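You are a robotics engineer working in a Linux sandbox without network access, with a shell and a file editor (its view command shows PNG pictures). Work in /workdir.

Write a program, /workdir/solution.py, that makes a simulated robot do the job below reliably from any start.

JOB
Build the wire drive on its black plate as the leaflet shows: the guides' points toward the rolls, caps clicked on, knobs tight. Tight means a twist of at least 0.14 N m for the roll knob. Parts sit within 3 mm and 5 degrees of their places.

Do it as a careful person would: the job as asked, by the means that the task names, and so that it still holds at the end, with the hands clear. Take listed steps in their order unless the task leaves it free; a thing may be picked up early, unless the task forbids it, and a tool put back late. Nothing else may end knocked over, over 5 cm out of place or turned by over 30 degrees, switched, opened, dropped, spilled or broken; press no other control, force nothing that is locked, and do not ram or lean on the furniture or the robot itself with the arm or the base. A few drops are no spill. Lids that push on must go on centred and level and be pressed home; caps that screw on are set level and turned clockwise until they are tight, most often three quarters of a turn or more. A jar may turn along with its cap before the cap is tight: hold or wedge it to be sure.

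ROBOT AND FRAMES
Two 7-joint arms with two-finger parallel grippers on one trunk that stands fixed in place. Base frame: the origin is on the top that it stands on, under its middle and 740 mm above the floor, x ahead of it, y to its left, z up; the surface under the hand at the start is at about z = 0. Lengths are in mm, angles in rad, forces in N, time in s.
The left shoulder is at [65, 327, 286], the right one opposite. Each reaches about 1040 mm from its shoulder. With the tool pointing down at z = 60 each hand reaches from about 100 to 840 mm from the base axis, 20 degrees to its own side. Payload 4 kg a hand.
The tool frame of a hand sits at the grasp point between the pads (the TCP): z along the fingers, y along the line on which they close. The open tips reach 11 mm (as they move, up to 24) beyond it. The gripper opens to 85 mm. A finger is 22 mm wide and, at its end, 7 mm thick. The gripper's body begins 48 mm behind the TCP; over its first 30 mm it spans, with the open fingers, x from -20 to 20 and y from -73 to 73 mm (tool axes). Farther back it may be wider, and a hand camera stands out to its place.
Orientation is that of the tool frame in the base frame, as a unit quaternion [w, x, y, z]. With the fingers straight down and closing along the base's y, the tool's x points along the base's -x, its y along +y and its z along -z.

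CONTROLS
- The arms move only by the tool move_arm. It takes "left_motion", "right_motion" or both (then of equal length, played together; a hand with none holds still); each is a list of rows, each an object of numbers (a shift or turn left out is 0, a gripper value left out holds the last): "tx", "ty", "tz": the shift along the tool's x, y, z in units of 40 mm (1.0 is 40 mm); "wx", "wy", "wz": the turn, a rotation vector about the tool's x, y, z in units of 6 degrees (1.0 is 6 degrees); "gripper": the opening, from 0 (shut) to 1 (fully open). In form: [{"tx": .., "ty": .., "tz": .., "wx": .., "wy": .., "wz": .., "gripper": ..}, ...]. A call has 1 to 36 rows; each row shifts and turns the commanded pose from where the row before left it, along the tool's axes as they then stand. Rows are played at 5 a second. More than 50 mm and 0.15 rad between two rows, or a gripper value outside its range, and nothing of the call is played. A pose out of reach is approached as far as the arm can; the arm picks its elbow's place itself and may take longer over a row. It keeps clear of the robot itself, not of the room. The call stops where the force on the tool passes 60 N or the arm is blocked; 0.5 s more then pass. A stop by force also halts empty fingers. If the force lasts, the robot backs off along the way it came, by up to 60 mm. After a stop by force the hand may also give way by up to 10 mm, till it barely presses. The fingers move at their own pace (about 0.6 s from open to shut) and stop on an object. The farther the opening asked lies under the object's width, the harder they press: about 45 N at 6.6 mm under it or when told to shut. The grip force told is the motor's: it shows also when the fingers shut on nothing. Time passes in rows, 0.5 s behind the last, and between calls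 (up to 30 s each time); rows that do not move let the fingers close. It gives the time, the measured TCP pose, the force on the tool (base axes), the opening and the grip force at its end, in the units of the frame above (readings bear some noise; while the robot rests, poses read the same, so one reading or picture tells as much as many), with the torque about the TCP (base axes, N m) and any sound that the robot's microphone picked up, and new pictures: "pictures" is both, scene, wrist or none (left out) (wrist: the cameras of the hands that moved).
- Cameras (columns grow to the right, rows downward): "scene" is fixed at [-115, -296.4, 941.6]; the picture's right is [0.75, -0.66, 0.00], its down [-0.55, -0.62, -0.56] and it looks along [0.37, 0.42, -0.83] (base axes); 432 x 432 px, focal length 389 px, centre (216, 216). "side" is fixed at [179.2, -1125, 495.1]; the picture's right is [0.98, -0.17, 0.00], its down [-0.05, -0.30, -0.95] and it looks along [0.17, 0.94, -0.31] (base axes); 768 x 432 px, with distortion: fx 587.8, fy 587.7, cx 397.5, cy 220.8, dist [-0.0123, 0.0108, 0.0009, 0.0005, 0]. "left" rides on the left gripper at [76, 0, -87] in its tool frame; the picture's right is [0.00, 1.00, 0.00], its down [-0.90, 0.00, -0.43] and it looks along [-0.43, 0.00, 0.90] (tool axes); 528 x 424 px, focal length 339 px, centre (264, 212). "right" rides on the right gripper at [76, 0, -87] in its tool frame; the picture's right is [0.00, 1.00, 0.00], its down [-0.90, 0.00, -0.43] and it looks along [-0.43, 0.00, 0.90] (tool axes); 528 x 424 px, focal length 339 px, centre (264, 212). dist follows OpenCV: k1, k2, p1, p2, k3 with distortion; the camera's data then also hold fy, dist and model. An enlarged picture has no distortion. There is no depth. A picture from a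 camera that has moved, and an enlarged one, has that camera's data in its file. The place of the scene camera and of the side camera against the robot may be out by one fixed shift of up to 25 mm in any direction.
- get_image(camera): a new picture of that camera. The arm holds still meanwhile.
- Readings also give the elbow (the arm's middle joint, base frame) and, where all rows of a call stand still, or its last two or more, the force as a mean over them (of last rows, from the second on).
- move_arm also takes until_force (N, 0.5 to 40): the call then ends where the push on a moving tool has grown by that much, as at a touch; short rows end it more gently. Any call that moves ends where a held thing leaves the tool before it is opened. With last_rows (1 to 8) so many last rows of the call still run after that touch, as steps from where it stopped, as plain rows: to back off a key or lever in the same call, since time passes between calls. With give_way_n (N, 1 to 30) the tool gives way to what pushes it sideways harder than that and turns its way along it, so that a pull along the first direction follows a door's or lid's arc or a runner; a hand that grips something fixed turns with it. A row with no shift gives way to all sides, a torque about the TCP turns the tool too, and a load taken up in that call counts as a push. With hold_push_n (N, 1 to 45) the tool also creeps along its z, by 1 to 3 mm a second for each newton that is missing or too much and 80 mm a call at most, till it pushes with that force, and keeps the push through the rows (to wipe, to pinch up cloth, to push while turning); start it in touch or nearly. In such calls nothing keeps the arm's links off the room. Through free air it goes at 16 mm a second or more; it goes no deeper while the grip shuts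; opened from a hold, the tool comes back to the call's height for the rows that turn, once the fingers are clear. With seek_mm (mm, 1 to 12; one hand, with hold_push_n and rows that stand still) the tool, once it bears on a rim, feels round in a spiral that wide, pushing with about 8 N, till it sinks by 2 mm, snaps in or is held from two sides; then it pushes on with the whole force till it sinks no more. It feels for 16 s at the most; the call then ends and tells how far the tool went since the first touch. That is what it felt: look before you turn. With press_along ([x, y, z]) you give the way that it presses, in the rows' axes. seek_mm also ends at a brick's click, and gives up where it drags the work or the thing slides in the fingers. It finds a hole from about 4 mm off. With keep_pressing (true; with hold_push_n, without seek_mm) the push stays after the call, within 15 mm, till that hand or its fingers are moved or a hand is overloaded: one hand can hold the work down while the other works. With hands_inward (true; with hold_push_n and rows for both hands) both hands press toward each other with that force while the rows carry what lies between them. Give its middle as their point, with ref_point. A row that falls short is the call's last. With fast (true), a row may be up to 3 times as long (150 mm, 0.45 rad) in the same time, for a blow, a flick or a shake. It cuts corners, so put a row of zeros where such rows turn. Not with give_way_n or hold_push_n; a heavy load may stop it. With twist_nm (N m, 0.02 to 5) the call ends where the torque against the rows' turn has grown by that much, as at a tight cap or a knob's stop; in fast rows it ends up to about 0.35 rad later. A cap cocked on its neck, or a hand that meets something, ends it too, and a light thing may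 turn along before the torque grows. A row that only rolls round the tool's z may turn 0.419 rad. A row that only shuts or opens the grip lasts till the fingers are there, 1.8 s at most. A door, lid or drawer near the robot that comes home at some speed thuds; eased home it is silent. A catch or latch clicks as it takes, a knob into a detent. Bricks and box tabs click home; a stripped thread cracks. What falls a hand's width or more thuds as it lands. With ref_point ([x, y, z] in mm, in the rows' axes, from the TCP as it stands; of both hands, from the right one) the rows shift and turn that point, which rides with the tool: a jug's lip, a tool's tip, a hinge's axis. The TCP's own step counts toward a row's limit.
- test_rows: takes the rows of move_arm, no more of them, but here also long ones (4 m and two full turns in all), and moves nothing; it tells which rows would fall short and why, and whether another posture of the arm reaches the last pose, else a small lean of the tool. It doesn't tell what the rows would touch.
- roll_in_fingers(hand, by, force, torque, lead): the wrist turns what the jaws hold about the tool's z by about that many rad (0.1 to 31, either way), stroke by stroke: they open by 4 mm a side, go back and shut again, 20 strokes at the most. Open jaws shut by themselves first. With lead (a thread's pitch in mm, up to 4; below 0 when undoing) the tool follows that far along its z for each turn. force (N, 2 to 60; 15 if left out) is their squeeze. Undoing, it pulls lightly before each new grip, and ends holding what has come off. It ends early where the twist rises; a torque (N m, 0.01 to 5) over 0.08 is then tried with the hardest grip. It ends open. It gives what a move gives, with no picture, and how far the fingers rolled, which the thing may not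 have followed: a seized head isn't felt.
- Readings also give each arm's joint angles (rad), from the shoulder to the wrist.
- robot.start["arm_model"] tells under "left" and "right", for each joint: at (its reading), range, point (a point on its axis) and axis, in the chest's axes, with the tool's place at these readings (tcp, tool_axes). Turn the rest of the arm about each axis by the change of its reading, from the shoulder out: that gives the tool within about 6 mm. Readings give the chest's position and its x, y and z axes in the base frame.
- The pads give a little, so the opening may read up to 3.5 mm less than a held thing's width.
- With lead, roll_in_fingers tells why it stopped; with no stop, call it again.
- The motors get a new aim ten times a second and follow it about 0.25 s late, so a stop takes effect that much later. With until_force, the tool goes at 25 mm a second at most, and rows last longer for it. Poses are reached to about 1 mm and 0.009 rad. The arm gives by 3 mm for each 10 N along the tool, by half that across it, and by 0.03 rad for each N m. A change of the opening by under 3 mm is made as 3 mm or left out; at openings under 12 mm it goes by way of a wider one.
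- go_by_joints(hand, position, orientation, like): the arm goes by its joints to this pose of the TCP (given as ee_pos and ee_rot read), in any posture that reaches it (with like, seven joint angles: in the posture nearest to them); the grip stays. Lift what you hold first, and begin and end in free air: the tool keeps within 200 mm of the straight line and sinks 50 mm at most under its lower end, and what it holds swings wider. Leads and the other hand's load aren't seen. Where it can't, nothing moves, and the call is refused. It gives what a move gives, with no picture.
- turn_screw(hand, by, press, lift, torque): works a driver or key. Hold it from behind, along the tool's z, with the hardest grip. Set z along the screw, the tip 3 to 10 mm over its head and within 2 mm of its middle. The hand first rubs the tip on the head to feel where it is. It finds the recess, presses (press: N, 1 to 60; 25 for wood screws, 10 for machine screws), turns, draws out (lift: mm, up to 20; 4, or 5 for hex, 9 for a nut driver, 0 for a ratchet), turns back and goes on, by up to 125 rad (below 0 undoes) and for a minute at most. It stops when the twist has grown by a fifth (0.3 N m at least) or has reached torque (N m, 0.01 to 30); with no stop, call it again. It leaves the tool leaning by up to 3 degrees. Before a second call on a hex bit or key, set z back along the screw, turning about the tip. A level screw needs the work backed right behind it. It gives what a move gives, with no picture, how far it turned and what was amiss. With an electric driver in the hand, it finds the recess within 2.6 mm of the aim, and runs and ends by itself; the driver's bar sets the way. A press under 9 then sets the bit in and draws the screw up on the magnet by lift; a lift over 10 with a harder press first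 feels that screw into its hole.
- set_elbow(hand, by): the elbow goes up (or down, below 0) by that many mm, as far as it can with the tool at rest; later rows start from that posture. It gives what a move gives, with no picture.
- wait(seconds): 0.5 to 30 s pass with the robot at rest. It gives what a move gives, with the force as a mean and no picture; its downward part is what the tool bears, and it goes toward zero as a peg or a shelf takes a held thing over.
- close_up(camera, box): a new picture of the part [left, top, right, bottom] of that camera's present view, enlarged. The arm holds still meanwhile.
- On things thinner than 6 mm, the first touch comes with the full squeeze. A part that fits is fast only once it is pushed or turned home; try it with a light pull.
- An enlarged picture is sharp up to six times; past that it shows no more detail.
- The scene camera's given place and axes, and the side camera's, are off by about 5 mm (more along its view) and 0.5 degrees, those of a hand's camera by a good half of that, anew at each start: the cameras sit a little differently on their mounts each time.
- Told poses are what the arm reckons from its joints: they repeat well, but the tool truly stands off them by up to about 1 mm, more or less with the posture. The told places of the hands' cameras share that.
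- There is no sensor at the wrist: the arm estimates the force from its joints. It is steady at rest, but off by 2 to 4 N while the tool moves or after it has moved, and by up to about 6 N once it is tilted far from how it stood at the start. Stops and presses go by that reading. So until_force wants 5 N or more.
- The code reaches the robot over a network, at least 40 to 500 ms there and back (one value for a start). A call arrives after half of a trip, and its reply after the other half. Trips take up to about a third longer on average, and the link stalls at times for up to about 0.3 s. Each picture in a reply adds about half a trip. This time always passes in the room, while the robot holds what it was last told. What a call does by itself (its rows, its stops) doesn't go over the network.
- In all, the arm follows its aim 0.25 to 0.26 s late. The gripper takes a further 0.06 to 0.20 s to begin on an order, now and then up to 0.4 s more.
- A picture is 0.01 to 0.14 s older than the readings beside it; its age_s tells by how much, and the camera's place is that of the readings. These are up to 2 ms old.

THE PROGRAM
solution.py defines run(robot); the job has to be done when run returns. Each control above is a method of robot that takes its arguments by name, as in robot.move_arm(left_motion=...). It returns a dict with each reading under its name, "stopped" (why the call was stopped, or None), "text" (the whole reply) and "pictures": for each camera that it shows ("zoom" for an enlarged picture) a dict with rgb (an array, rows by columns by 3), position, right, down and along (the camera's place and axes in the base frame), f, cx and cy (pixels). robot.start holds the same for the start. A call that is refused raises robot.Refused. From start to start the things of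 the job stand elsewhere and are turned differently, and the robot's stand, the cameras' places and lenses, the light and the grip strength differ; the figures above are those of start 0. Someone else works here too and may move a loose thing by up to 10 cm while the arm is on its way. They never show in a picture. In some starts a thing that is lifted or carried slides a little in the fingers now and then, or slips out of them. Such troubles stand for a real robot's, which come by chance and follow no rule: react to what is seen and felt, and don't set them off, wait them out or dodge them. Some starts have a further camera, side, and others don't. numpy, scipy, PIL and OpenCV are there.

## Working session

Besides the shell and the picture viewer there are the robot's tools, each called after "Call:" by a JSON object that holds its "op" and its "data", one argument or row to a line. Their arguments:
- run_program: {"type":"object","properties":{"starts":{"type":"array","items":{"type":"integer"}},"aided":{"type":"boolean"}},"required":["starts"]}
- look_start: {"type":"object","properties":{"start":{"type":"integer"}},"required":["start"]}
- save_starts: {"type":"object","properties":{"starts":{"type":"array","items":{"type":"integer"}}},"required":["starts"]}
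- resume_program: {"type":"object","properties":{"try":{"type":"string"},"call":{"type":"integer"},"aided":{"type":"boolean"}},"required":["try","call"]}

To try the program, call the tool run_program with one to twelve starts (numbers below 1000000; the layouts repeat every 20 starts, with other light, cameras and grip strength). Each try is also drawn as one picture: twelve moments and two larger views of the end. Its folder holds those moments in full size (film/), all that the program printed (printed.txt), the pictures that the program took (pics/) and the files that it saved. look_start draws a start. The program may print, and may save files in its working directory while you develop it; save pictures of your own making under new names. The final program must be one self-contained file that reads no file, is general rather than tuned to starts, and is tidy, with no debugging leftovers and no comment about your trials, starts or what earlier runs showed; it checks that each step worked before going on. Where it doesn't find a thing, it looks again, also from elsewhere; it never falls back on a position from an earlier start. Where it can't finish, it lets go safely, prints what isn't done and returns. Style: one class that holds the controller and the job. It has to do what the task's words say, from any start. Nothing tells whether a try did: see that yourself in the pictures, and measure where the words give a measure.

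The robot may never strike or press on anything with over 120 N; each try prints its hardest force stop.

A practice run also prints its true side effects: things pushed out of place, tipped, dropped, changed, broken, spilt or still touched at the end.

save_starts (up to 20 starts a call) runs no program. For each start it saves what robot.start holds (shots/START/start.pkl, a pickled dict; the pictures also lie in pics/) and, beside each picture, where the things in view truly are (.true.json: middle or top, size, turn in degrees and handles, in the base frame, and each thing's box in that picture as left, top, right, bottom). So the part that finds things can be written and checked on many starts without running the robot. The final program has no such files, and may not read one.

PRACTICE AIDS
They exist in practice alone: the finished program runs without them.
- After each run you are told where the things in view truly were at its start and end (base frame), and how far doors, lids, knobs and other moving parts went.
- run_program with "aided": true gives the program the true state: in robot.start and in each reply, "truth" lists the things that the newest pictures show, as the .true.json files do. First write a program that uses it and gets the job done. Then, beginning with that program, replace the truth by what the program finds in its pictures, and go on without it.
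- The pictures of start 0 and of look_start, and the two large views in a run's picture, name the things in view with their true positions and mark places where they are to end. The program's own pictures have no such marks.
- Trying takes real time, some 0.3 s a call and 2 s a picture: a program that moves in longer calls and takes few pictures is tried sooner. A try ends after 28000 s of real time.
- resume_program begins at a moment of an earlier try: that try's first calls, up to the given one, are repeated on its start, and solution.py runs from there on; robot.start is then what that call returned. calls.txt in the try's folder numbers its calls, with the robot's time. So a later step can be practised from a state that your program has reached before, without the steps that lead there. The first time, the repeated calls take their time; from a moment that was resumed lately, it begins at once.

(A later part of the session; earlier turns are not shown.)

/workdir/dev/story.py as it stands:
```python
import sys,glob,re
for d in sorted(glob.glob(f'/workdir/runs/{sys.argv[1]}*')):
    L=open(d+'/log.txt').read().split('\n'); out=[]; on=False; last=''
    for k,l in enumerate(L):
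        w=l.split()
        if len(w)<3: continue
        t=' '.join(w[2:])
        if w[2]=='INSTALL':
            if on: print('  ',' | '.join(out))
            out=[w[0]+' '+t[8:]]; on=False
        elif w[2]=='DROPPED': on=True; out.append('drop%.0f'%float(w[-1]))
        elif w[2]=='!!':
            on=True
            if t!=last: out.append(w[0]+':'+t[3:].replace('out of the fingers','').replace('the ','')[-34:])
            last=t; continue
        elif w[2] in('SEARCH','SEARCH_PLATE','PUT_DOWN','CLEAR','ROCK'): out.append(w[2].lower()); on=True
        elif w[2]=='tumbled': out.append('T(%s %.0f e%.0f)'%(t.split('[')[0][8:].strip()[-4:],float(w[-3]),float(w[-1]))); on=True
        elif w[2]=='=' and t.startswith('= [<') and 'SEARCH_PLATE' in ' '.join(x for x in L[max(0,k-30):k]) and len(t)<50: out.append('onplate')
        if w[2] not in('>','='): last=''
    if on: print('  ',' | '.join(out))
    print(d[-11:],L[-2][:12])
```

Call:
{"op": "run_program", "data": {
  "starts": [96,97,98,99,100,101,102,103,104,107,109,110]
}}

```text
start 96: the program ran to its end; ended at 1201 s after 416 calls; force stops 0; side effects: none; picture: runs/035_start96/film.png
truly, at the start (base frame, mm): drive gear middle [542.0, 197.0, 12.0], turned 145.0 degrees; roll gear middle [410.0, 218.0, 12.0], turned 42.0 degrees; grooved feed roll middle [130.0, -144.0, 7.0], turned -120.0 degrees; roll gear middle [186.0, 47.0, 12.0], turned 163.0 degrees; grooved feed roll middle [272.0, -306.0, 7.0], turned 15.0 degrees; roll gear middle [486.0, 297.0, 12.0], turned 84.0 degrees; plain feed roll middle [214.0, -121.0, 7.0], turned -175.0 degrees; roll gear middle [345.0, 387.0, 12.0], turned -98.0 degrees; plain feed roll middle [420.0, -247.0, 7.0], turned -85.0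 degrees; inlet wire guide middle [280.0, 421.0, 21.0], turned 49.0 degrees; middle wire guide middle [372.0, 316.0, 21.0], turned 56.0 degrees; outlet wire guide middle [609.0, 295.0, 21.0], turned 18.0 degrees; roll knob middle [491.0, -200.0, 14.0], turned 142.0 degrees; roll knob middle [486.0, -119.0, 14.0], turned -49.0 degrees; axle cap middle [269.0, -200.0, 8.0], turned -53.0 degrees; axle cap middle [220.0, -376.0, 8.0], turned 134.0 degrees
truly, at the end (base frame, mm): drive gear middle [342.0, -10.0, 62.0], turned -177.0 degrees; roll gear middle [374.0, 26.0, 62.0], turned 42.0 degrees; grooved feed roll middle [374.0, 26.0, 67.0], turned -74.0 degrees; roll gear middle [373.0, -45.0, 62.0], turned -168.0 degrees; grooved feed roll middle [373.0, -45.0, 67.0], turned 0.0 degrees; roll gear middle [414.0, 25.0, 62.0], turned 129.0 degrees; plain feed roll middle [415.0, 26.0, 67.0], turned -115.0 degrees; roll gear middle [414.0, -45.0, 62.0], turned -98.0 degrees; plain feed roll middle [414.0, -45.0, 67.0], turned 20.0 degrees; inlet wire guide middle [394.0, 63.0, 71.0], turned -90.0 degrees; middle wire guide middle [394.0, -10.0, 71.0], turned 90.0 degrees; outlet wire guide middle [394.0, -83.0, 71.0], turned 90.0 degrees; roll knob middle [374.0, -45.0, 88.0], turned -170.0 degrees; roll knob middle [373.0, 25.0, 88.0], turned -48.0 degrees; axle cap middle [415.0, -45.0, 82.0], turned 7.0 degrees; axle cap middle [342.0, -10.0, 82.0], turned 135.0 degrees
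calls 416 t 1200.8 cpu 25 troubles []

start 97: the program ran to its end; ended at 1389 s after 493 calls; force stops 0; side effects: none; picture: runs/035_start97/film.png
truly, at the start (base frame, mm): drive gear middle [143.0, 166.0, 12.0], turned 69.0 degrees; roll gear middle [409.0, 38.0, 12.0], turned -170.0 degrees; grooved feed roll middle [191.0, -187.0, 7.0], turned 166.0 degrees; roll gear middle [156.0, 326.0, 12.0], turned 62.0 degrees; grooved feed roll middle [133.0, 17.0, 7.0], turned -111.0 degrees; roll gear middle [370.0, 295.0, 12.0], turned -46.0 degrees; plain feed roll middle [157.0, -448.0, 7.0], turned 103.0 degrees; roll gear middle [345.0, 207.0, 12.0], turned 91.0 degrees; plain feed roll middle [136.0, -117.0, 7.0], turned -28.0 degrees; inlet wire guide middle [251.0, 245.0, 21.0], turned 87.0 degrees; middle wire guide middle [184.0, 92.0, 21.0], turned 69.0 degrees; outlet wire guide middle [291.0, 377.0, 21.0], turned 8.0 degrees; roll knob middle [476.0, -296.0, 14.0], turned 17.0 degrees; roll knob middle [393.0, -76.0, 14.0], turned 169.0 degrees; axle cap middle [261.0, -237.0, 8.0], turned 83.0 degrees; axle cap middle [334.0, -473.0, 8.0], turned 74.0 degrees
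truly, at the end (base frame, mm): drive gear middle [242.0, -10.0, 62.0], turned 90.0 degrees; roll gear middle [273.0, 25.0, 62.0], turned -167.0 degrees; grooved feed roll middle [273.0, -44.0, 67.0], turned 168.0 degrees; roll gear middle [315.0, -45.0, 62.0], turned 64.0 degrees; grooved feed roll middle [273.0, 26.0, 67.0], turned -99.0 degrees; roll gear middle [314.0, 25.0, 62.0], turned -76.0 degrees; plain feed roll middle [315.0, -45.0, 67.0], turned -149.0 degrees; roll gear middle [273.0, -45.0, 62.0], turned 46.0 degrees; plain feed roll middle [314.0, 25.0, 67.0], turned 18.0 degrees; inlet wire guide middle [294.0, 63.0, 71.0], turned -90.0 degrees; middle wire guide middle [294.0, -10.0, 71.0], turned -90.0 degrees; outlet wire guide middle [294.0, -83.0, 71.0], turned 90.0 degrees; roll knob middle [273.0, 25.0, 88.0], turned 17.0 degrees; roll knob middle [274.0, -45.0, 88.0], turned 172.0 degrees; axle cap middle [314.0, 25.0, 82.0], turned 99.0 degrees; axle cap middle [242.0, -10.0, 82.0], turned 74.0 degrees
Starting over with the drive gear: the drive gear slipped out of the fingers.
Starting over with the right cap: the fingers missed the cap.
Starting over with the drive gear's cap: the cap sits askew in the fingers.
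calls 493 t 1388.6 cpu 30 troubles []

start 98: the program ran to its end; ended at 1181 s after 467 calls; force stops 0; side effects: none; picture: runs/035_start98/film.png
truly, at the start (base frame, mm): drive gear middle [334.0, 112.0, 12.0], turned -137.0 degrees; roll gear middle [396.0, 357.0, 12.0], turned -160.0 degrees; grooved feed roll middle [486.0, -150.0, 7.0], turned 38.0 degrees; roll gear middle [127.0, 85.0, 12.0], turned 0.0 degrees; grooved feed roll middle [154.0, -268.0, 7.0], turned -141.0 degrees; roll gear middle [284.0, 225.0, 12.0], turned -175.0 degrees; plain feed roll middle [199.0, -111.0, 7.0], turned -174.0 degrees; roll gear middle [137.0, 224.0, 12.0], turned 122.0 degrees; plain feed roll middle [397.0, -486.0, 7.0], turned 51.0 degrees; inlet wire guide middle [450.0, 54.0, 21.0], turned -95.0 degrees; middle wire guide middle [483.0, 143.0, 21.0], turned 172.0 degrees; outlet wire guide middle [493.0, -80.0, 21.0], turned 118.0 degrees; roll knob middle [352.0, -297.0, 14.0], turned -113.0 degrees; roll knob middle [148.0, -402.0, 14.0], turned -23.0 degrees; axle cap middle [174.0, -181.0, 8.0], turned -60.0 degrees; axle cap middle [423.0, -334.0, 8.0], turned 96.0 degrees
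truly, at the end (base frame, mm): drive gear middle [342.0, -110.0, 62.0], turned -90.0 degrees; roll gear middle [415.0, -145.0, 62.0], turned 171.0 degrees; grooved feed roll middle [373.0, -145.0, 67.0], turned -98.0 degrees; roll gear middle [374.0, -75.0, 62.0], turned 15.0 degrees; grooved feed roll middle [374.0, -76.0, 67.0], turned -57.0 degrees; roll gear middle [414.0, -75.0, 62.0], turned -179.0 degrees; plain feed roll middle [414.0, -75.0, 67.0], turned -174.0 degrees; roll gear middle [373.0, -145.0, 62.0], turned 107.0 degrees; plain feed roll middle [415.0, -146.0, 67.0], turned -169.0 degrees; inlet wire guide middle [394.0, -37.0, 71.0], turned -90.0 degrees; middle wire guide middle [394.0, -110.0, 71.0], turned -90.0 degrees; outlet wire guide middle [394.0, -183.0, 71.0], turned 90.0 degrees; roll knob middle [373.0, -75.0, 88.0], turned -111.0 degrees; roll knob middle [373.0, -145.0, 88.0], turned -5.0 degrees; axle cap middle [342.0, -110.0, 82.0], turned -30.0 degrees; axle cap middle [414.0, -145.0, 82.0], turned 96.0 degrees
Starting over with the left grooved roll: the grooved roll slipped out of the fingers.
calls 467 t 1180.7 cpu 32 troubles []

start 99: the program ran to its end; ended at 1234 s after 422 calls; force stops 0; side effects: none; picture: runs/035_start99/film.png
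truly, at the start (base frame, mm): drive gear middle [376.0, 248.0, 12.0], turned -107.0 degrees; roll gear middle [221.0, 244.0, 12.0], turned -43.0 degrees; grooved feed roll middle [155.0, -129.0, 7.0], turned -33.0 degrees; roll gear middle [253.0, 80.0, 12.0], turned -80.0 degrees; grooved feed roll middle [242.0, -539.0, 7.0], turned 40.0 degrees; roll gear middle [338.0, 64.0, 12.0], turned 85.0 degrees; plain feed roll middle [224.0, -323.0, 7.0], turned 118.0 degrees; roll gear middle [124.0, 89.0, 12.0], turned 40.0 degrees; plain feed roll middle [81.0, -82.0, 7.0], turned 124.0 degrees; inlet wire guide middle [133.0, 11.0, 21.0], turned -5.0 degrees; middle wire guide middle [270.0, 129.0, 21.0], turned 5.0 degrees; outlet wire guide middle [99.0, 188.0, 21.0], turned 80.0 degrees; roll knob middle [154.0, -387.0, 14.0], turned -43.0 degrees; roll knob middle [478.0, -416.0, 14.0], turned -38.0 degrees; axle cap middle [104.0, -204.0, 8.0], turned 25.0 degrees; axle cap middle [302.0, -409.0, 8.0], turned -2.0 degrees
truly, at the end (base frame, mm): drive gear middle [242.0, -110.0, 62.0], turned -90.0 degrees; roll gear middle [315.0, -145.0, 62.0], turned -43.0 degrees; grooved feed roll middle [274.0, -75.0, 67.0], turned -33.0 degrees; roll gear middle [274.0, -75.0, 62.0], turned -81.0 degrees; grooved feed roll middle [273.0, -145.0, 67.0], turned 100.0 degrees; roll gear middle [273.0, -145.0, 62.0], turned 115.0 degrees; plain feed roll middle [315.0, -145.0, 67.0], turned 118.0 degrees; roll gear middle [314.0, -75.0, 62.0], turned 42.0 degrees; plain feed roll middle [314.0, -76.0, 67.0], turned -145.0 degrees; inlet wire guide middle [294.0, -37.0, 71.0], turned -90.0 degrees; middle wire guide middle [294.0, -110.0, 71.0], turned 90.0 degrees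; outlet wire guide middle [294.0, -183.0, 71.0], turned 91.0 degrees; roll knob middle [274.0, -145.0, 88.0], turned -82.0 degrees; roll knob middle [274.0, -75.0, 88.0], turned -36.0 degrees; axle cap middle [315.0, -145.0, 82.0], turned 10.0 degrees; axle cap middle [242.0, -110.0, 82.0], turned -2.0 degrees
Starting over with the drive gear: the fingers missed the drive gear.
Starting over with the right knob: the knob isn't where it was seen.
calls 422 t 1233.5 cpu 48 troubles []

start 100: the program ran to its end; ended at 1402 s after 451 calls; force stops 0; side effects: none; picture: runs/035_start100/film.png
truly, at the start (base frame, mm): drive gear middle [203.0, 44.0, 12.0], turned 70.0 degrees; roll gear middle [382.0, 409.0, 12.0], turned -43.0 degrees; grooved feed roll middle [422.0, -119.0, 7.0], turned 32.0 degrees; roll gear middle [280.0, 545.0, 12.0], turned 132.0 degrees; grooved feed roll middle [114.0, -76.0, 7.0], turned -138.0 degrees; roll gear middle [153.0, 138.0, 12.0], turned 49.0 degrees; plain feed roll middle [552.0, -204.0, 7.0], turned 137.0 degrees; roll gear middle [456.0, 219.0, 12.0], turned 84.0 degrees; plain feed roll middle [139.0, -216.0, 7.0], turned 78.0 degrees; inlet wire guide middle [276.0, 319.0, 21.0], turned 89.0 degrees; middle wire guide middle [555.0, 386.0, 21.0], turned 71.0 degrees; outlet wire guide middle [229.0, 142.0, 21.0], turned -172.0 degrees; roll knob middle [290.0, -129.0, 14.0], turned -48.0 degrees; roll knob middle [410.0, -314.0, 14.0], turned 60.0 degrees; axle cap middle [353.0, -86.0, 8.0], turned -173.0 degrees; axle cap middle [189.0, -41.0, 8.0], turned -24.0 degrees
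truly, at the end (base frame, mm): drive gear middle [342.0, 90.0, 62.0], turned 90.0 degrees; roll gear middle [374.0, 55.0, 62.0], turned -13.0 degrees; grooved feed roll middle [374.0, 55.0, 67.0], turned 42.0 degrees; roll gear middle [415.0, 125.0, 62.0], turned 178.0 degrees; grooved feed roll middle [373.0, 124.0, 67.0], turned -109.0 degrees; roll gear middle [373.0, 125.0, 62.0], turned 92.0 degrees; plain feed roll middle [415.0, 55.0, 67.0], turned -148.0 degrees; roll gear middle [415.0, 55.0, 62.0], turned 84.0 degrees; plain feed roll middle [415.0, 124.0, 67.0], turned 56.0 degrees; inlet wire guide middle [394.0, 163.0, 71.0], turned -90.0 degrees; middle wire guide middle [394.0, 90.0, 71.0], turned 90.0 degrees; outlet wire guide middle [394.0, 17.0, 71.0], turned 90.0 degrees; roll knob middle [373.0, 55.0, 88.0], turned -46.0 degrees; roll knob middle [373.0, 125.0, 88.0], turned 62.0 degrees; axle cap middle [342.0, 90.0, 82.0], turned -157.0 degrees; axle cap middle [414.0, 55.0, 82.0], turned -23.0 degrees
Starting over with the left grooved roll: the grooved roll slipped out of the fingers.
Starting over with the left grooved roll: the grooved roll slipped out of the fingers.
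Starting over with the right grooved roll: the grooved roll slipped out of the fingers.
Starting over with the inlet guide: the inlet guide slipped out of the fingers.
calls 451 t 1402.2 cpu 41 troubles []

start 101: the program ran to its end; ended at 1282 s after 426 calls; force stops 0; side effects: none; picture: runs/035_start101/film.png
truly, at the start (base frame, mm): drive gear middle [375.0, 172.0, 12.0], turned -26.0 degrees; roll gear middle [156.0, 290.0, 12.0], turned 38.0 degrees; grooved feed roll middle [198.0, -280.0, 7.0], turned -40.0 degrees; roll gear middle [577.0, 263.0, 12.0], turned -74.0 degrees; grooved feed roll middle [460.0, -233.0, 7.0], turned -88.0 degrees; roll gear middle [468.0, 144.0, 12.0], turned -50.0 degrees; plain feed roll middle [510.0, -411.0, 7.0], turned -88.0 degrees; roll gear middle [165.0, -40.0, 12.0], turned -22.0 degrees; plain feed roll middle [394.0, -241.0, 7.0], turned -178.0 degrees; inlet wire guide middle [220.0, 402.0, 21.0], turned 166.0 degrees; middle wire guide middle [376.0, 397.0, 21.0], turned 77.0 degrees; outlet wire guide middle [267.0, 315.0, 21.0], turned 142.0 degrees; roll knob middle [264.0, 112.0, 14.0], turned 26.0 degrees; roll knob middle [461.0, 71.0, 14.0], turned 100.0 degrees; axle cap middle [303.0, -244.0, 8.0], turned -55.0 degrees; axle cap middle [301.0, -189.0, 8.0], turned -151.0 degrees
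truly, at the end (base frame, mm): drive gear middle [342.0, -10.0, 62.0], turned -1.0 degrees; roll gear middle [414.0, -45.0, 62.0], turned -22.0 degrees; grooved feed roll middle [373.0, -44.0, 67.0], turned 63.0 degrees; roll gear middle [414.0, 25.0, 62.0], turned -120.0 degrees; grooved feed roll middle [373.0, 25.0, 67.0], turned -89.0 degrees; roll gear middle [373.0, -45.0, 62.0], turned -84.0 degrees; plain feed roll middle [414.0, -45.0, 67.0], turned -118.0 degrees; roll gear middle [373.0, 25.0, 62.0], turned 11.0 degrees; plain feed roll middle [414.0, 25.0, 67.0], turned -177.0 degrees; inlet wire guide middle [394.0, 63.0, 71.0], turned -90.0 degrees; middle wire guide middle [394.0, -9.0, 71.0], turned 90.0 degrees; outlet wire guide middle [394.0, -83.0, 71.0], turned 90.0 degrees; roll knob middle [373.0, 25.0, 88.0], turned 26.0 degrees; roll knob middle [374.0, -45.0, 88.0], turned 104.0 degrees; axle cap middle [342.0, -10.0, 82.0], turned -55.0 degrees; axle cap middle [415.0, -45.0, 82.0], turned -91.0 degrees
Starting over with the right knob: the knob isn't where it was seen.
calls 426 t 1281.4 cpu 51 troubles []

start 102: the program ran to its end; ended at 1080 s after 402 calls; force stops 0; side effects: none; picture: runs/035_start102/film.png
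truly, at the start (base frame, mm): drive gear middle [502.0, 17.0, 12.0], turned -125.0 degrees; grooved feed roll middle [284.0, -251.0, 7.0], turned -17.0 degrees; roll gear middle [360.0, 258.0, 12.0], turned 102.0 degrees; grooved feed roll middle [204.0, -322.0, 7.0], turned 21.0 degrees; roll gear middle [330.0, 162.0, 12.0], turned -95.0 degrees; plain feed roll middle [514.0, -134.0, 7.0], turned -179.0 degrees; roll gear middle [510.0, 110.0, 12.0], turned 133.0 degrees; plain feed roll middle [515.0, -389.0, 7.0], turned -53.0 degrees; inlet wire guide middle [562.0, 312.0, 21.0], turned -78.0 degrees; middle wire guide middle [430.0, 93.0, 21.0], turned -171.0 degrees; outlet wire guide middle [282.0, -13.0, 21.0], turned -154.0 degrees; roll knob middle [253.0, -74.0, 14.0], turned -142.0 degrees; roll knob middle [268.0, -318.0, 14.0], turned 89.0 degrees; axle cap middle [220.0, -174.0, 8.0], turned -23.0 degrees; axle cap middle [249.0, -388.0, 8.0], turned 108.0 degrees; axle cap middle [499.0, -213.0, 8.0], turned 56.0 degrees
truly, at the end (base frame, mm): drive gear middle [342.0, -110.0, 62.0], turned -89.0 degrees; roll gear middle [415.0, -75.0, 62.0], turned 130.0 degrees; grooved feed roll middle [373.0, -75.0, 67.0], turned 148.0 degrees; roll gear middle [374.0, -145.0, 62.0], turned 104.0 degrees; grooved feed roll middle [374.0, -146.0, 67.0], turned 20.0 degrees; roll gear middle [373.0, -75.0, 62.0], turned -65.0 degrees; plain feed roll middle [415.0, -75.0, 67.0], turned -148.0 degrees; roll gear middle [414.0, -145.0, 62.0], turned 133.0 degrees; plain feed roll middle [414.0, -145.0, 67.0], turned 66.0 degrees; inlet wire guide middle [394.0, -37.0, 71.0], turned -90.0 degrees; middle wire guide middle [394.0, -110.0, 71.0], turned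 90.0 degrees; outlet wire guide middle [394.0, -183.0, 71.0], turned 90.0 degrees; roll knob middle [374.0, -75.0, 88.0], turned -138.0 degrees; roll knob middle [374.0, -145.0, 88.0], turned 92.0 degrees; axle cap middle [415.0, -145.0, 82.0], turned 52.0 degrees; axle cap middle [342.0, -110.0, 82.0], turned 93.0 degrees
calls 402 t 1079.6 cpu 45 troubles []

start 103: the program ran to its end; ended at 1129 s after 417 calls; force stops 0; side effects: none; picture: runs/035_start103/film.png
truly, at the start (base frame, mm): drive gear middle [282.0, 386.0, 12.0], turned -28.0 degrees; roll gear middle [127.0, 84.0, 12.0], turned -65.0 degrees; grooved feed roll middle [187.0, -85.0, 7.0], turned 138.0 degrees; roll gear middle [282.0, 293.0, 12.0], turned 175.0 degrees; grooved feed roll middle [305.0, -238.0, 7.0], turned -121.0 degrees; roll gear middle [400.0, 399.0, 12.0], turned 40.0 degrees; plain feed roll middle [396.0, -207.0, 7.0], turned 164.0 degrees; roll gear middle [289.0, 528.0, 12.0], turned 120.0 degrees; plain feed roll middle [292.0, -72.0, 7.0], turned -167.0 degrees; inlet wire guide middle [168.0, 235.0, 21.0], turned -52.0 degrees; middle wire guide middle [471.0, 511.0, 21.0], turned 92.0 degrees; outlet wire guide middle [571.0, 435.0, 21.0], turned -35.0 degrees; roll knob middle [546.0, -245.0, 14.0], turned -124.0 degrees; roll knob middle [141.0, -160.0, 14.0], turned 86.0 degrees; axle cap middle [399.0, -43.0, 8.0], turned 24.0 degrees; axle cap middle [302.0, -172.0, 8.0], turned 129.0 degrees
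truly, at the end (base frame, mm): drive gear middle [292.0, 90.0, 62.0], turned 0.0 degrees; roll gear middle [364.0, 125.0, 62.0], turned -65.0 degrees; grooved feed roll middle [324.0, 126.0, 67.0], turned -177.0 degrees; roll gear middle [365.0, 55.0, 62.0], turned 176.0 degrees; grooved feed roll middle [323.0, 55.0, 67.0], turned 31.0 degrees; roll gear middle [324.0, 126.0, 62.0], turned 42.0 degrees; plain feed roll middle [365.0, 55.0, 67.0], turned 104.0 degrees; roll gear middle [323.0, 55.0, 62.0], turned 119.0 degrees; plain feed roll middle [364.0, 124.0, 67.0], turned -92.0 degrees; inlet wire guide middle [344.0, 163.0, 71.0], turned -90.0 degrees; middle wire guide middle [344.0, 90.0, 71.0], turned 90.0 degrees; outlet wire guide middle [344.0, 17.0, 71.0], turned 90.0 degrees; roll knob middle [323.0, 125.0, 88.0], turned -123.0 degrees; roll knob middle [323.0, 55.0, 88.0], turned 135.0 degrees; axle cap middle [292.0, 90.0, 82.0], turned 38.0 degrees; axle cap middle [364.0, 125.0, 82.0], turned 130.0 degrees
Starting over with the front right gear: the fingers missed the roll gear.
calls 417 t 1128.9 cpu 26 troubles []

start 104: the program ran to its end; ended at 1759 s after 621 calls; force stops 0; side effects: none; picture: runs/035_start104/film.png
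truly, at the start (base frame, mm): drive gear middle [310.0, 277.0, 12.0], turned -169.0 degrees; roll gear middle [257.0, -164.0, 12.0], turned 165.0 degrees; grooved feed roll middle [207.0, -246.0, 7.0], turned -31.0 degrees; roll gear middle [266.0, 109.0, 12.0], turned -73.0 degrees; grooved feed roll middle [409.0, -163.0, 7.0], turned -16.0 degrees; roll gear middle [249.0, 42.0, 12.0], turned 160.0 degrees; plain feed roll middle [514.0, -339.0, 7.0], turned -150.0 degrees; roll gear middle [154.0, 302.0, 12.0], turned 78.0 degrees; plain feed roll middle [392.0, -308.0, 7.0], turned -176.0 degrees; inlet wire guide middle [327.0, 142.0, 21.0], turned 60.0 degrees; middle wire guide middle [392.0, 130.0, 21.0], turned 32.0 degrees; outlet wire guide middle [466.0, 33.0, 21.0], turned 96.0 degrees; roll knob middle [276.0, -241.0, 14.0], turned -45.0 degrees; roll knob middle [494.0, -66.0, 14.0], turned -138.0 degrees; axle cap middle [258.0, -344.0, 8.0], turned -97.0 degrees; axle cap middle [449.0, -249.0, 8.0], turned -158.0 degrees
truly, at the end (base frame, mm): drive gear middle [342.0, -9.0, 62.0], turned 180.0 degrees; roll gear middle [414.0, 26.0, 62.0], turned -165.0 degrees; grooved feed roll middle [373.0, -45.0, 67.0], turned 2.0 degrees; roll gear middle [373.0, -45.0, 62.0], turned -102.0 degrees; grooved feed roll middle [373.0, 25.0, 67.0], turned 43.0 degrees; roll gear middle [373.0, 25.0, 62.0], turned -120.0 degrees; plain feed roll middle [414.0, -45.0, 67.0], turned -150.0 degrees; roll gear middle [414.0, -45.0, 62.0], turned -12.0 degrees; plain feed roll middle [414.0, 26.0, 67.0], turned -56.0 degrees; inlet wire guide middle [394.0, 64.0, 71.0], turned -90.0 degrees; middle wire guide middle [394.0, -10.0, 71.0], turned -90.0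 degrees; outlet wire guide middle [394.0, -82.0, 71.0], turned 90.0 degrees; roll knob middle [374.0, -45.0, 88.0], turned -36.0 degrees; roll knob middle [373.0, 25.0, 88.0], turned -123.0 degrees; axle cap middle [342.0, -10.0, 82.0], turned -53.0 degrees; axle cap middle [415.0, -45.0, 82.0], turned -159.0 degrees
Starting over with the front left gear: the fingers missed the roll gear.
Starting over with the back right gear: the roll gear slipped out of the fingers.
Starting over with the back right gear: the roll gear isn't where it was seen.
Starting over with the back right gear: the roll gear isn't where it was seen.
Starting over with the back right gear: the roll gear isn't where it was seen.
Starting over with the back right gear: the fingers missed the roll gear.
Starting over with the back right gear: the roll gear isn't where it was seen.
Starting over with the back right gear: the roll gear isn't where it was seen.
Starting over with the back right gear: what was taken for a roll gear is a knob.
Starting over with the back right gear: the roll gear isn't where it was seen.
Starting over with the back right gear: what was taken for a roll gear is a knob.
Starting over with the back right gear: the hand can't get there with the roll gear.
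Starting over with the back right gear: the hand can't get there with the roll gear.
Starting over with the back right gear: the hand can't get there with the roll gear.
Starting over with the back right gear: the hand can't get there with the roll gear.
Starting over with the back right gear: the roll gear slipped out of the fingers.
Starting over with the back right gear: the roll gear slipped out of the fingers.
calls 607 t 1759.0 cpu 260 troubles []

start 107: the program ran to its end; ended at 1094 s after 430 calls; force stops 0; side effects: none; picture: runs/035_start107/film.png
truly, at the start (base frame, mm): drive gear middle [303.0, 230.0, 12.0], turned -67.0 degrees; roll gear middle [218.0, 206.0, 12.0], turned -78.0 degrees; grooved feed roll middle [373.0, -114.0, 7.0], turned 24.0 degrees; roll gear middle [424.0, 345.0, 12.0], turned 19.0 degrees; grooved feed roll middle [283.0, -93.0, 7.0], turned 156.0 degrees; roll gear middle [190.0, 422.0, 12.0], turned 141.0 degrees; plain feed roll middle [114.0, 38.0, 7.0], turned 1.0 degrees; roll gear middle [248.0, 333.0, 12.0], turned 133.0 degrees; plain feed roll middle [385.0, -283.0, 7.0], turned 98.0 degrees; inlet wire guide middle [141.0, 155.0, 21.0], turned -71.0 degrees; middle wire guide middle [183.0, 348.0, 21.0], turned -90.0 degrees; outlet wire guide middle [408.0, 72.0, 21.0], turned 74.0 degrees; roll knob middle [169.0, -135.0, 14.0], turned 49.0 degrees; roll knob middle [88.0, -57.0, 14.0], turned -128.0 degrees; axle cap middle [284.0, -158.0, 8.0], turned -168.0 degrees; axle cap middle [346.0, -402.0, 8.0], turned 55.0 degrees
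truly, at the end (base frame, mm): drive gear middle [242.0, 40.0, 62.0], turned 0.0 degrees; roll gear middle [273.0, 75.0, 62.0], turned -78.0 degrees; grooved feed roll middle [273.0, 75.0, 67.0], turned 38.0 degrees; roll gear middle [273.0, 5.0, 62.0], turned 63.0 degrees; grooved feed roll middle [273.0, 5.0, 67.0], turned -114.0 degrees; roll gear middle [315.0, 5.0, 62.0], turned -160.0 degrees; plain feed roll middle [315.0, 5.0, 67.0], turned -57.0 degrees; roll gear middle [314.0, 75.0, 62.0], turned 164.0 degrees; plain feed roll middle [314.0, 74.0, 67.0], turned 8.0 degrees; inlet wire guide middle [294.0, 113.0, 71.0], turned -90.0 degrees; middle wire guide middle [294.0, 40.0, 71.0], turned -89.0 degrees; outlet wire guide middle [294.0, -33.0, 71.0], turned 90.0 degrees; roll knob middle [273.0, 75.0, 88.0], turned 51.0 degrees; roll knob middle [273.0, 5.0, 88.0], turned -127.0 degrees; axle cap middle [314.0, 5.0, 82.0], turned -108.0 degrees; axle cap middle [314.0, 75.0, 82.0], turned 55.0 degrees
calls 430 t 1093.7 cpu 30 troubles []

start 109: the program ran to its end; ended at 1361 s after 496 calls; force stops 0; side effects: none; picture: runs/035_start109/film.png
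truly, at the start (base frame, mm): drive gear middle [298.0, 284.0, 12.0], turned 66.0 degrees; roll gear middle [266.0, -218.0, 12.0], turned 151.0 degrees; grooved feed roll middle [292.0, -300.0, 7.0], turned -98.0 degrees; roll gear middle [227.0, 255.0, 12.0], turned 4.0 degrees; grooved feed roll middle [516.0, -34.0, 7.0], turned 113.0 degrees; roll gear middle [622.0, 301.0, 12.0], turned -140.0 degrees; plain feed roll middle [232.0, -47.0, 7.0], turned -147.0 degrees; roll gear middle [275.0, 75.0, 12.0], turned 38.0 degrees; plain feed roll middle [513.0, -384.0, 7.0], turned -77.0 degrees; inlet wire guide middle [211.0, 110.0, 21.0], turned 122.0 degrees; middle wire guide middle [466.0, 342.0, 21.0], turned -174.0 degrees; outlet wire guide middle [148.0, 345.0, 21.0], turned -90.0 degrees; roll knob middle [379.0, -223.0, 14.0], turned -165.0 degrees; roll knob middle [312.0, -137.0, 14.0], turned 55.0 degrees; axle cap middle [205.0, -386.0, 8.0], turned 129.0 degrees; axle cap middle [455.0, -245.0, 8.0], turned -106.0 degrees
truly, at the end (base frame, mm): drive gear middle [342.0, -10.0, 62.0], turned 90.0 degrees; roll gear middle [414.0, 25.0, 62.0], turned 129.0 degrees; grooved feed roll middle [373.0, -46.0, 67.0], turned -66.0 degrees; roll gear middle [373.0, 25.0, 62.0], turned 2.0 degrees; grooved feed roll middle [373.0, 26.0, 67.0], turned 145.0 degrees; roll gear middle [415.0, -45.0, 62.0], turned -117.0 degrees; plain feed roll middle [414.0, 25.0, 67.0], turned -147.0 degrees; roll gear middle [373.0, -45.0, 62.0], turned 9.0 degrees; plain feed roll middle [415.0, -46.0, 67.0], turned 41.0 degrees; inlet wire guide middle [394.0, 63.0, 71.0], turned -90.0 degrees; middle wire guide middle [394.0, -10.0, 71.0], turned 90.0 degrees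; outlet wire guide middle [394.0, -83.0, 71.0], turned 90.0 degrees; roll knob middle [373.0, 25.0, 88.0], turned -163.0 degrees; roll knob middle [373.0, -45.0, 88.0], turned 57.0 degrees; axle cap middle [342.0, -10.0, 82.0], turned 142.0 degrees; axle cap middle [414.0, 25.0, 82.0], turned -121.0 degrees
Starting over with the drive gear: the drive gear slipped out of the fingers.
Starting over with the back left gear: the roll gear slipped out of the fingers.
Starting over with the back right gear: the roll gear isn't where it was seen.
calls 496 t 1361.1 cpu 89 troubles []

start 110: the program ran to its end; ended at 1086 s after 428 calls; force stops 0; side effects: none; picture: runs/035_start110/film.png
truly, at the start (base frame, mm): drive gear middle [343.0, 213.0, 12.0], turned -113.0 degrees; roll gear middle [171.0, 84.0, 12.0], turned -29.0 degrees; grooved feed roll middle [145.0, 7.0, 7.0], turned -77.0 degrees; roll gear middle [421.0, 283.0, 12.0], turned 176.0 degrees; grooved feed roll middle [233.0, -432.0, 7.0], turned 98.0 degrees; roll gear middle [422.0, 82.0, 12.0], turned -84.0 degrees; plain feed roll middle [153.0, -117.0, 7.0], turned -102.0 degrees; roll gear middle [265.0, 149.0, 12.0], turned -48.0 degrees; plain feed roll middle [52.0, -110.0, 7.0], turned -159.0 degrees; inlet wire guide middle [288.0, 285.0, 21.0], turned 141.0 degrees; middle wire guide middle [233.0, 367.0, 21.0], turned -31.0 degrees; outlet wire guide middle [161.0, 170.0, 21.0], turned -172.0 degrees; roll knob middle [408.0, -459.0, 14.0], turned 65.0 degrees; roll knob middle [204.0, 8.0, 14.0], turned 87.0 degrees; axle cap middle [251.0, -178.0, 8.0], turned 68.0 degrees; axle cap middle [164.0, -189.0, 8.0], turned -5.0 degrees
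truly, at the end (base frame, mm): drive gear middle [292.0, -10.0, 62.0], turned -90.0 degrees; roll gear middle [323.0, -45.0, 62.0], turned -59.0 degrees; grooved feed roll middle [323.0, 25.0, 67.0], turned -51.0 degrees; roll gear middle [364.0, 25.0, 62.0], turned 146.0 degrees; grooved feed roll middle [323.0, -45.0, 67.0], turned 169.0 degrees; roll gear middle [365.0, -45.0, 62.0], turned -84.0 degrees; plain feed roll middle [364.0, 25.0, 67.0], turned -101.0 degrees; roll gear middle [323.0, 25.0, 62.0], turned -18.0 degrees; plain feed roll middle [365.0, -45.0, 67.0], turned -159.0 degrees; inlet wire guide middle [344.0, 63.0, 71.0], turned -90.0 degrees; middle wire guide middle [344.0, -10.0, 71.0], turned -90.0 degrees; outlet wire guide middle [344.0, -83.0, 71.0], turned 90.0 degrees; roll knob middle [324.0, -45.0, 88.0], turned 142.0 degrees; roll knob middle [323.0, 25.0, 88.0], turned 87.0 degrees; axle cap middle [292.0, -10.0, 82.0], turned 69.0 degrees; axle cap middle [365.0, -45.0, 82.0], turned 70.0 degrees
Starting over with the right grooved roll: the grooved roll slipped out of the fingers.
Starting over with the right grooved roll: the grooved roll slipped out of the fingers.
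calls 428 t 1085.5 cpu 36 troubles []
```

```bash
cd /workdir; python3 dev/story.py 035 | cut -c1-1200; sed -n '/INSTALL back right/,/INSTALL left plain/p' runs/035_start104/log.txt | grep  'PICK\|!!\|GRASP\|= \[True\|= \[False\|SEARCH\|PUT_DOWN\|tumbled\|= H' | uniq -f2 | cut -c1-150 | head -90
```

```text
   149 left plain roll | rock
   192 left grooved roll | 201:grooved roll slipped  | 216:grooved roll slipped  | search_plate | onplate
   250 right grooved roll | T(roll 90 e93) | 264:grooved roll slipped 
   288 inlet guide | 298:inlet guide slipped 
35_start100  451 1402.2 
   129 back right gear | put_down
   247 inlet guide | put_down
   399 right knob | T(gear 75 e2) | T(knob 75 e2) | 402:knob isn't where it was seen
35_start101  426 1281.4 
   88 front right gear | T(gear 0 e48) | T(knob 30 e15)
   330 drive gear's cap | put_down
35_start102  402 1079.6 
   51 drive gear | put_down
   108 front right gear | 116:fingers missed roll gear
35_start103  417 1128.9 
   72 front left gear | 80:fingers missed roll gear
   143 back right gear | put_down | 156:roll gear slipped  | search_plate | T(gear 89 e2) | T(knob 89 e9) | 175:roll gear isn't where it was seen | T(gear 89 e13) | T(knob 90 e25) | 182:roll gear isn't where it was seen | T(gear 78 e4) | T(knob 89 e16) | 189:roll gear isn't where it was seen | T(gear 93 e18) | T(knob 104 e10) | 201:fingers missed roll gear | T(gear 90 e5) | T(knob 90 e5) | 208:roll gear isn't where it was seen | T(gear 104 e5) | T(knob 76 e6) | 215:roll gear isn't where it was seen | 222:as taken for a roll gear is a knob | T(gear 92 e3) | T(knob 92 e8) | 228:roll gear isn't where it was seen | 239:as taken for a roll gear is a knob | search | T(gear 122 e32) | T(knob 46 e11) | put_down | 262:and can't get there with roll gear | put_down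 | 267:and can't get there with roll gear | put_down | 271:and can't get there with roll gear | put_down | 276:and can't get there with roll gear | put_down | 280:and can't get there with roll gear | put_down | 285:and can't get there with roll gear | put_down | 289:and can't get there with roll gear | put_down | T(gear 123 e45) | T(knob 90 e17) | put_down | 313:roll gear slipped  | T(gear 180 e19) | T(knob 45 e7) | put_down | 348:r
35_start104  607 1759.0 
   132 back right gear | put_down
   186 right plain roll | rock
   269 middle guide | put_down
   394 right knob | put_down
35_start107  430 1093.7 
   51 drive gear | 61:drive gear slipped 
   120 back left gear | 133:roll gear slipped 
   155 back right gear | T(gear 123 e35) | T(knob 43 e17) | put_down | T(gear 75 e-0) | T(knob 105 e-0) | 178:roll gear isn't where it was seen | T(gear 150 e16) | T(knob 31 e9) | put_down
   347 outlet guide | put_down
   417 drive gear's cap | put_down
35_start109  496 1361.1 
   202 right grooved roll | 210:grooved roll slipped  | 221:grooved roll slipped  | put_down
   279 middle guide | put_down
35_start110  428 1085.5 
   228 inlet guide | put_down
   342 drive gear's cap | put_down
035_start96  416 1200.8 
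   51 drive gear | 60:drive gear slipped 
   141 back right gear | put_down
   200 right plain roll | put_down
   315 outlet guide | put_down
   370 right cap | 382:fingers missed cap
   401 drive gear's cap | put_down | 428:cap sits askew in fingers | put_down
035_start97  493 1388.6 
   168 right plain roll | rock
   192 left grooved roll | 203:grooved roll slipped  | put_down
   240 right grooved roll | put_down
   315 outlet guide | put_down
   427 right knob | put_down
035_start98  467 1180.7 
   51 drive gear | 63:fingers missed drive gear
   375 right knob | T(gear 75 e3) | T(knob 77 e3) | 381:knob isn't where it was seen | put_down
035_start99  422 1233.5 
 143  286.4   PICK roll gear G(11.9,<roll gear [152.9 304.1]>,right,P(155.7,293.8,37.9,y-75.0,l38.0),21.8,31.8)
 149  303.5       = [True <roll gear [154.8 301.6]>]
 149  303.5     GRASP G(14.5,<roll gear [154.8 301.6]>,right,P(156.7,294.3,38.5,y-75.0,l30.0),21.8,31.8)
 154  316.0       = H(roll gear,[-11.97   0.    37.17],l29.8,t75.0,w22.1)
 154  316.0     = H(roll gear,[-11.97   0.    37.17],l29.8,t75.0,w22.1)
 154  316.0   PUT_DOWN
 156  318.9     !! the roll gear slipped out of the fingers
 159  322.1     SEARCH_PLATE roll gear
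 170  342.4   PICK roll gear G(4.6,<roll gear [ 537.3 -161.9]>,right,P(526.7,-161.9,37.9,y-180.0,l38.0),21.8,31.8)
 175  372.0       tumbled roll gear [ 538.12 -163.43    0.08    1.01    0.28   -1.37] tilt 88.62 evidence 1.73
 175  372.0       tumbled knob [ 550.13 -154.03    0.53    0.43    0.13   -1.03] tilt 88.97 evidence 8.53
 175  372.0       = [False <roll gear [535.  -51.4]>]
 175  372.0     !! the roll gear isn't where it was seen
 179  400.4   PICK roll gear G(5.4,<roll gear [ 536.3 -118.1]>,right,P(525.7,-118.1,37.9,y-180.0,l38.0),21.8,31.8)
 182  404.8       tumbled roll gear [ 551.97 -118.21   -0.41   -2.43    0.05   -0.83] tilt 89.17 evidence 13.47
 182  404.8       tumbled knob [ 549.43 -116.84   -1.01   -1.33    0.05   -0.19] tilt 89.81 evidence 24.83
 182  404.8       = [False <roll gear [534.4  -9.7]>]
 182  404.8     !! the roll gear isn't where it was seen
 186  433.4   PICK roll gear G(5.5,<roll gear [534.4  -9.7]>,right,P(523.8,-9.7,37.9,y-180.0,l38.0),21.8,31.8)
 189  437.9       tumbled roll gear [548.62  -4.34  -0.85  96.64  -3.31  -1.21] tilt 78.43 evidence 3.79
 189  437.9       tumbled knob [547.47  -3.05   0.45   0.51   0.57  -1.03] tilt 88.97 evidence 16.34
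 189  437.9       = [False <roll gear [532.2 101.8]>]
 189  437.9     !! the roll gear isn't where it was seen
 192  461.1   PICK roll gear G(5.1,<roll gear [532.2 101.8]>,right,P(521.6,101.8,37.9,y-180.0,l38.0),21.8,31.8)
 195  465.5       tumbled roll gear [543.63 103.86   0.96   0.49  -0.32   3.  ] tilt 93.00 evidence 17.66
 195  465.5       tumbled knob [538.29 101.84  -0.49 175.43   0.23   1.43] tilt 103.55 evidence 10.28
 195  465.5       = [True <roll gear [543.6 103.9] T93/0>]
 195  465.5     GRASP G(-65.2,<roll gear [543.6 103.9] T93/0>,right,P(525.5,103.8,38.8,y-179.5,l46.0),41.0,51.0)
 201  496.7       !! the fingers missed the roll gear
 201  496.7     !! the fingers missed the roll gear
 204  500.2   PICK roll gear G(5.0,<roll gear [530.7 190.7]>,right,P(517.2,190.7,36.9,y-180.0,l46.0),21.8,31.8)
 208  506.6       tumbled roll gear [546.3  196.7    0.15   5.54  -0.4   -0.54] tilt 89.51 evidence 4.66
 208  506.6       tumbled knob [546.65 195.89   0.32   6.83   0.92  -0.  ] tilt 89.89 evidence 5.37
 208  506.6       = [False <roll gear [535.  -51.4]>]
 208  506.6     !! the roll gear isn't where it was seen
 211  528.7   PICK roll gear G(-3.6,<roll gear [535.  -51.4]>,right,P(527.5,-51.4,42.0,y-180.0,l30.0),21.8,26.8)
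 215  534.7       tumbled roll gear [546.02 -66.64  -0.41 176.4   -0.9    0.78] tilt 104.28 evidence 4.66
 215  534.7       tumbled knob [525.01 -60.77   0.74 175.78  -0.2   -1.02] tilt 76.03 evidence 6.06
 215  534.7       = [False <roll gear [462.7 -44.9]>]
 215  534.7     !! the roll gear isn't where it was seen
 218  556.0   PICK roll gear G(28.3,<knob [494. -66.]>,right,P(494.0,-66.0,40.5,y-210.0,l0.0),25,35)
 222  561.8       = [True <knob [493.3 -66.3]>]
 222  561.8     !! what was taken for a roll gear is a knob
 225  566.7   PICK roll gear G(9.8,<roll gear [ 581.4 -223.7]>,right,P(581.4,-231.2,38.5,y-90.0,l30.0),21.8,31.8)
 228  574.9       tumbled roll gear [ 566.92 -212.65    0.37  -84.26    2.42   -1.59] tilt 92.25 evidence 3.24
 228  574.9       tumbled knob [ 568.16 -214.51   -0.02  -84.48    1.81    0.05] tilt 91.81 evidence 7.81
 228  574.9       = [False <roll gear [ 692.3 -200.8]>]
 228  574.9     !! the roll gear isn't where it was seen
 232  597.8   PICK roll gear G(27.6,<knob [ 275.4 -240.4]>,left,P(275.4,-240.4,40.5,y0.0,l0.0),25,35)
 239  616.3       = [True <knob [ 275.6 -241.1]>]
 239  616.3     !! what was taken for a roll gear is a knob
 242  621.2   SEARCH roll gear
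 249  639.6   PICK roll gear G(13.1,<roll gear [156.8 270.1]>,right,P(156.8,265.9,38.6,y-90.0,l22.0),21.8,31.8)
 254  653.1       tumbled roll gear [145.81 267.38  -0.58 169.14  -0.31  -1.52] tilt 121.55 evidence 32.27
 254  653.1       tumbled knob [146.61 265.53   0.14  94.99  -0.81   0.36] tilt 45.78 evidence 11.40
 254  653.1       = [True <roll gear [145.8 267.4] T122/0>]
 254  653.1     GRASP G(-67.6,<roll gear [145.8 267.4] T122/0>,right,P(157.7,265.1,38.2,y-10.9,l30.0),41.0,51.0)
 259  685.3       = H(roll gear,[-5.54  0.   15.45],l151.5,t180.0,w40.4)
 259  685.3     = H(roll gear,[-5.54  0.   15.45],l151.5,t180.0,w40.4)
 259  685.3   PUT_DOWN
 262  694.2     !! the hand can't get there with the roll gear
 263  695.8     PUT_DOWN
 267  704.3       !! the hand can't get there with the roll gear
 267  704.3     !! the hand can't get there with the roll gear
 267  704.3   PUT_DOWN
 271  709.5     !! the hand can't get there with the roll gear
 272  710.9     PUT_DOWN
 276  716.2       !! the hand can't get there with the roll gear
 276  716.2     !! the hand can't get there with the roll gear
 276  716.2   PUT_DOWN
 280  721.5     !! the hand can't get there with the roll gear
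 281  722.9     PUT_DOWN
 285  728.3       !! the hand can't get there with the roll gear
 285  728.3     !! the hand can't get there with the roll gear
 285  728.3   PUT_DOWN
 289  733.6     !! the hand can't get there with the roll gear
 290  735.0     PUT_DOWN
 294  742.7         = H(roll gear,[-9.85 -0.74  6.98],l151.6,t180.0,w40.4)
 299  751.6   PICK roll gear G(27.0,<roll gear [180. 120.]>,right,P(180.0,120.0,36.2,y-180.0,l0.0),21.8,31.8)
 304  758.4       tumbled roll gear [202.84 110.3   -0.11  16.95   0.66   3.04] tilt 122.73 evidence 45.09
 304  758.4       tumbled knob [203.36 115.71  -0.35 104.5    0.09  -0.29] tilt 89.99 evidence 17.23
 304  758.4       = [True <roll gear [202.8 110.3] T123/0>]
 304  758.4     GRASP G(-11.0,<roll gear [202.8 110.3] T123/0>,right,P(204.4,110.3,38.8,y-163.1,l-30.0),41.0,51.0)
 310  790.3       = H(roll gear,[-1.76 -0.   18.91],l92.7,t180.0,w39.6)
 310  790.3     = H(roll gear,[-1.76 -0.   18.91],l92.7,t180.0,w39.6)
 310  790.3   PUT_DOWN
 313  799.7     !! the roll gear slipped out of the fingers
 316  804.0   PICK roll gear G(28.8,<roll gear [234.  118.7]>,right,P(234.0,118.7,36.2,y-180.0,l0.0),21.8,31.8)
 321  811.3       tumbled roll gear [233.02 118.15   0.65  72.91   0.     0.  ] tilt 180 evidence 18.60
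 321  811.3       tumbled knob [241.56 122.62  -0.73  40.82   0.08  -0.43] tilt 44.62 evidence 7.41
```

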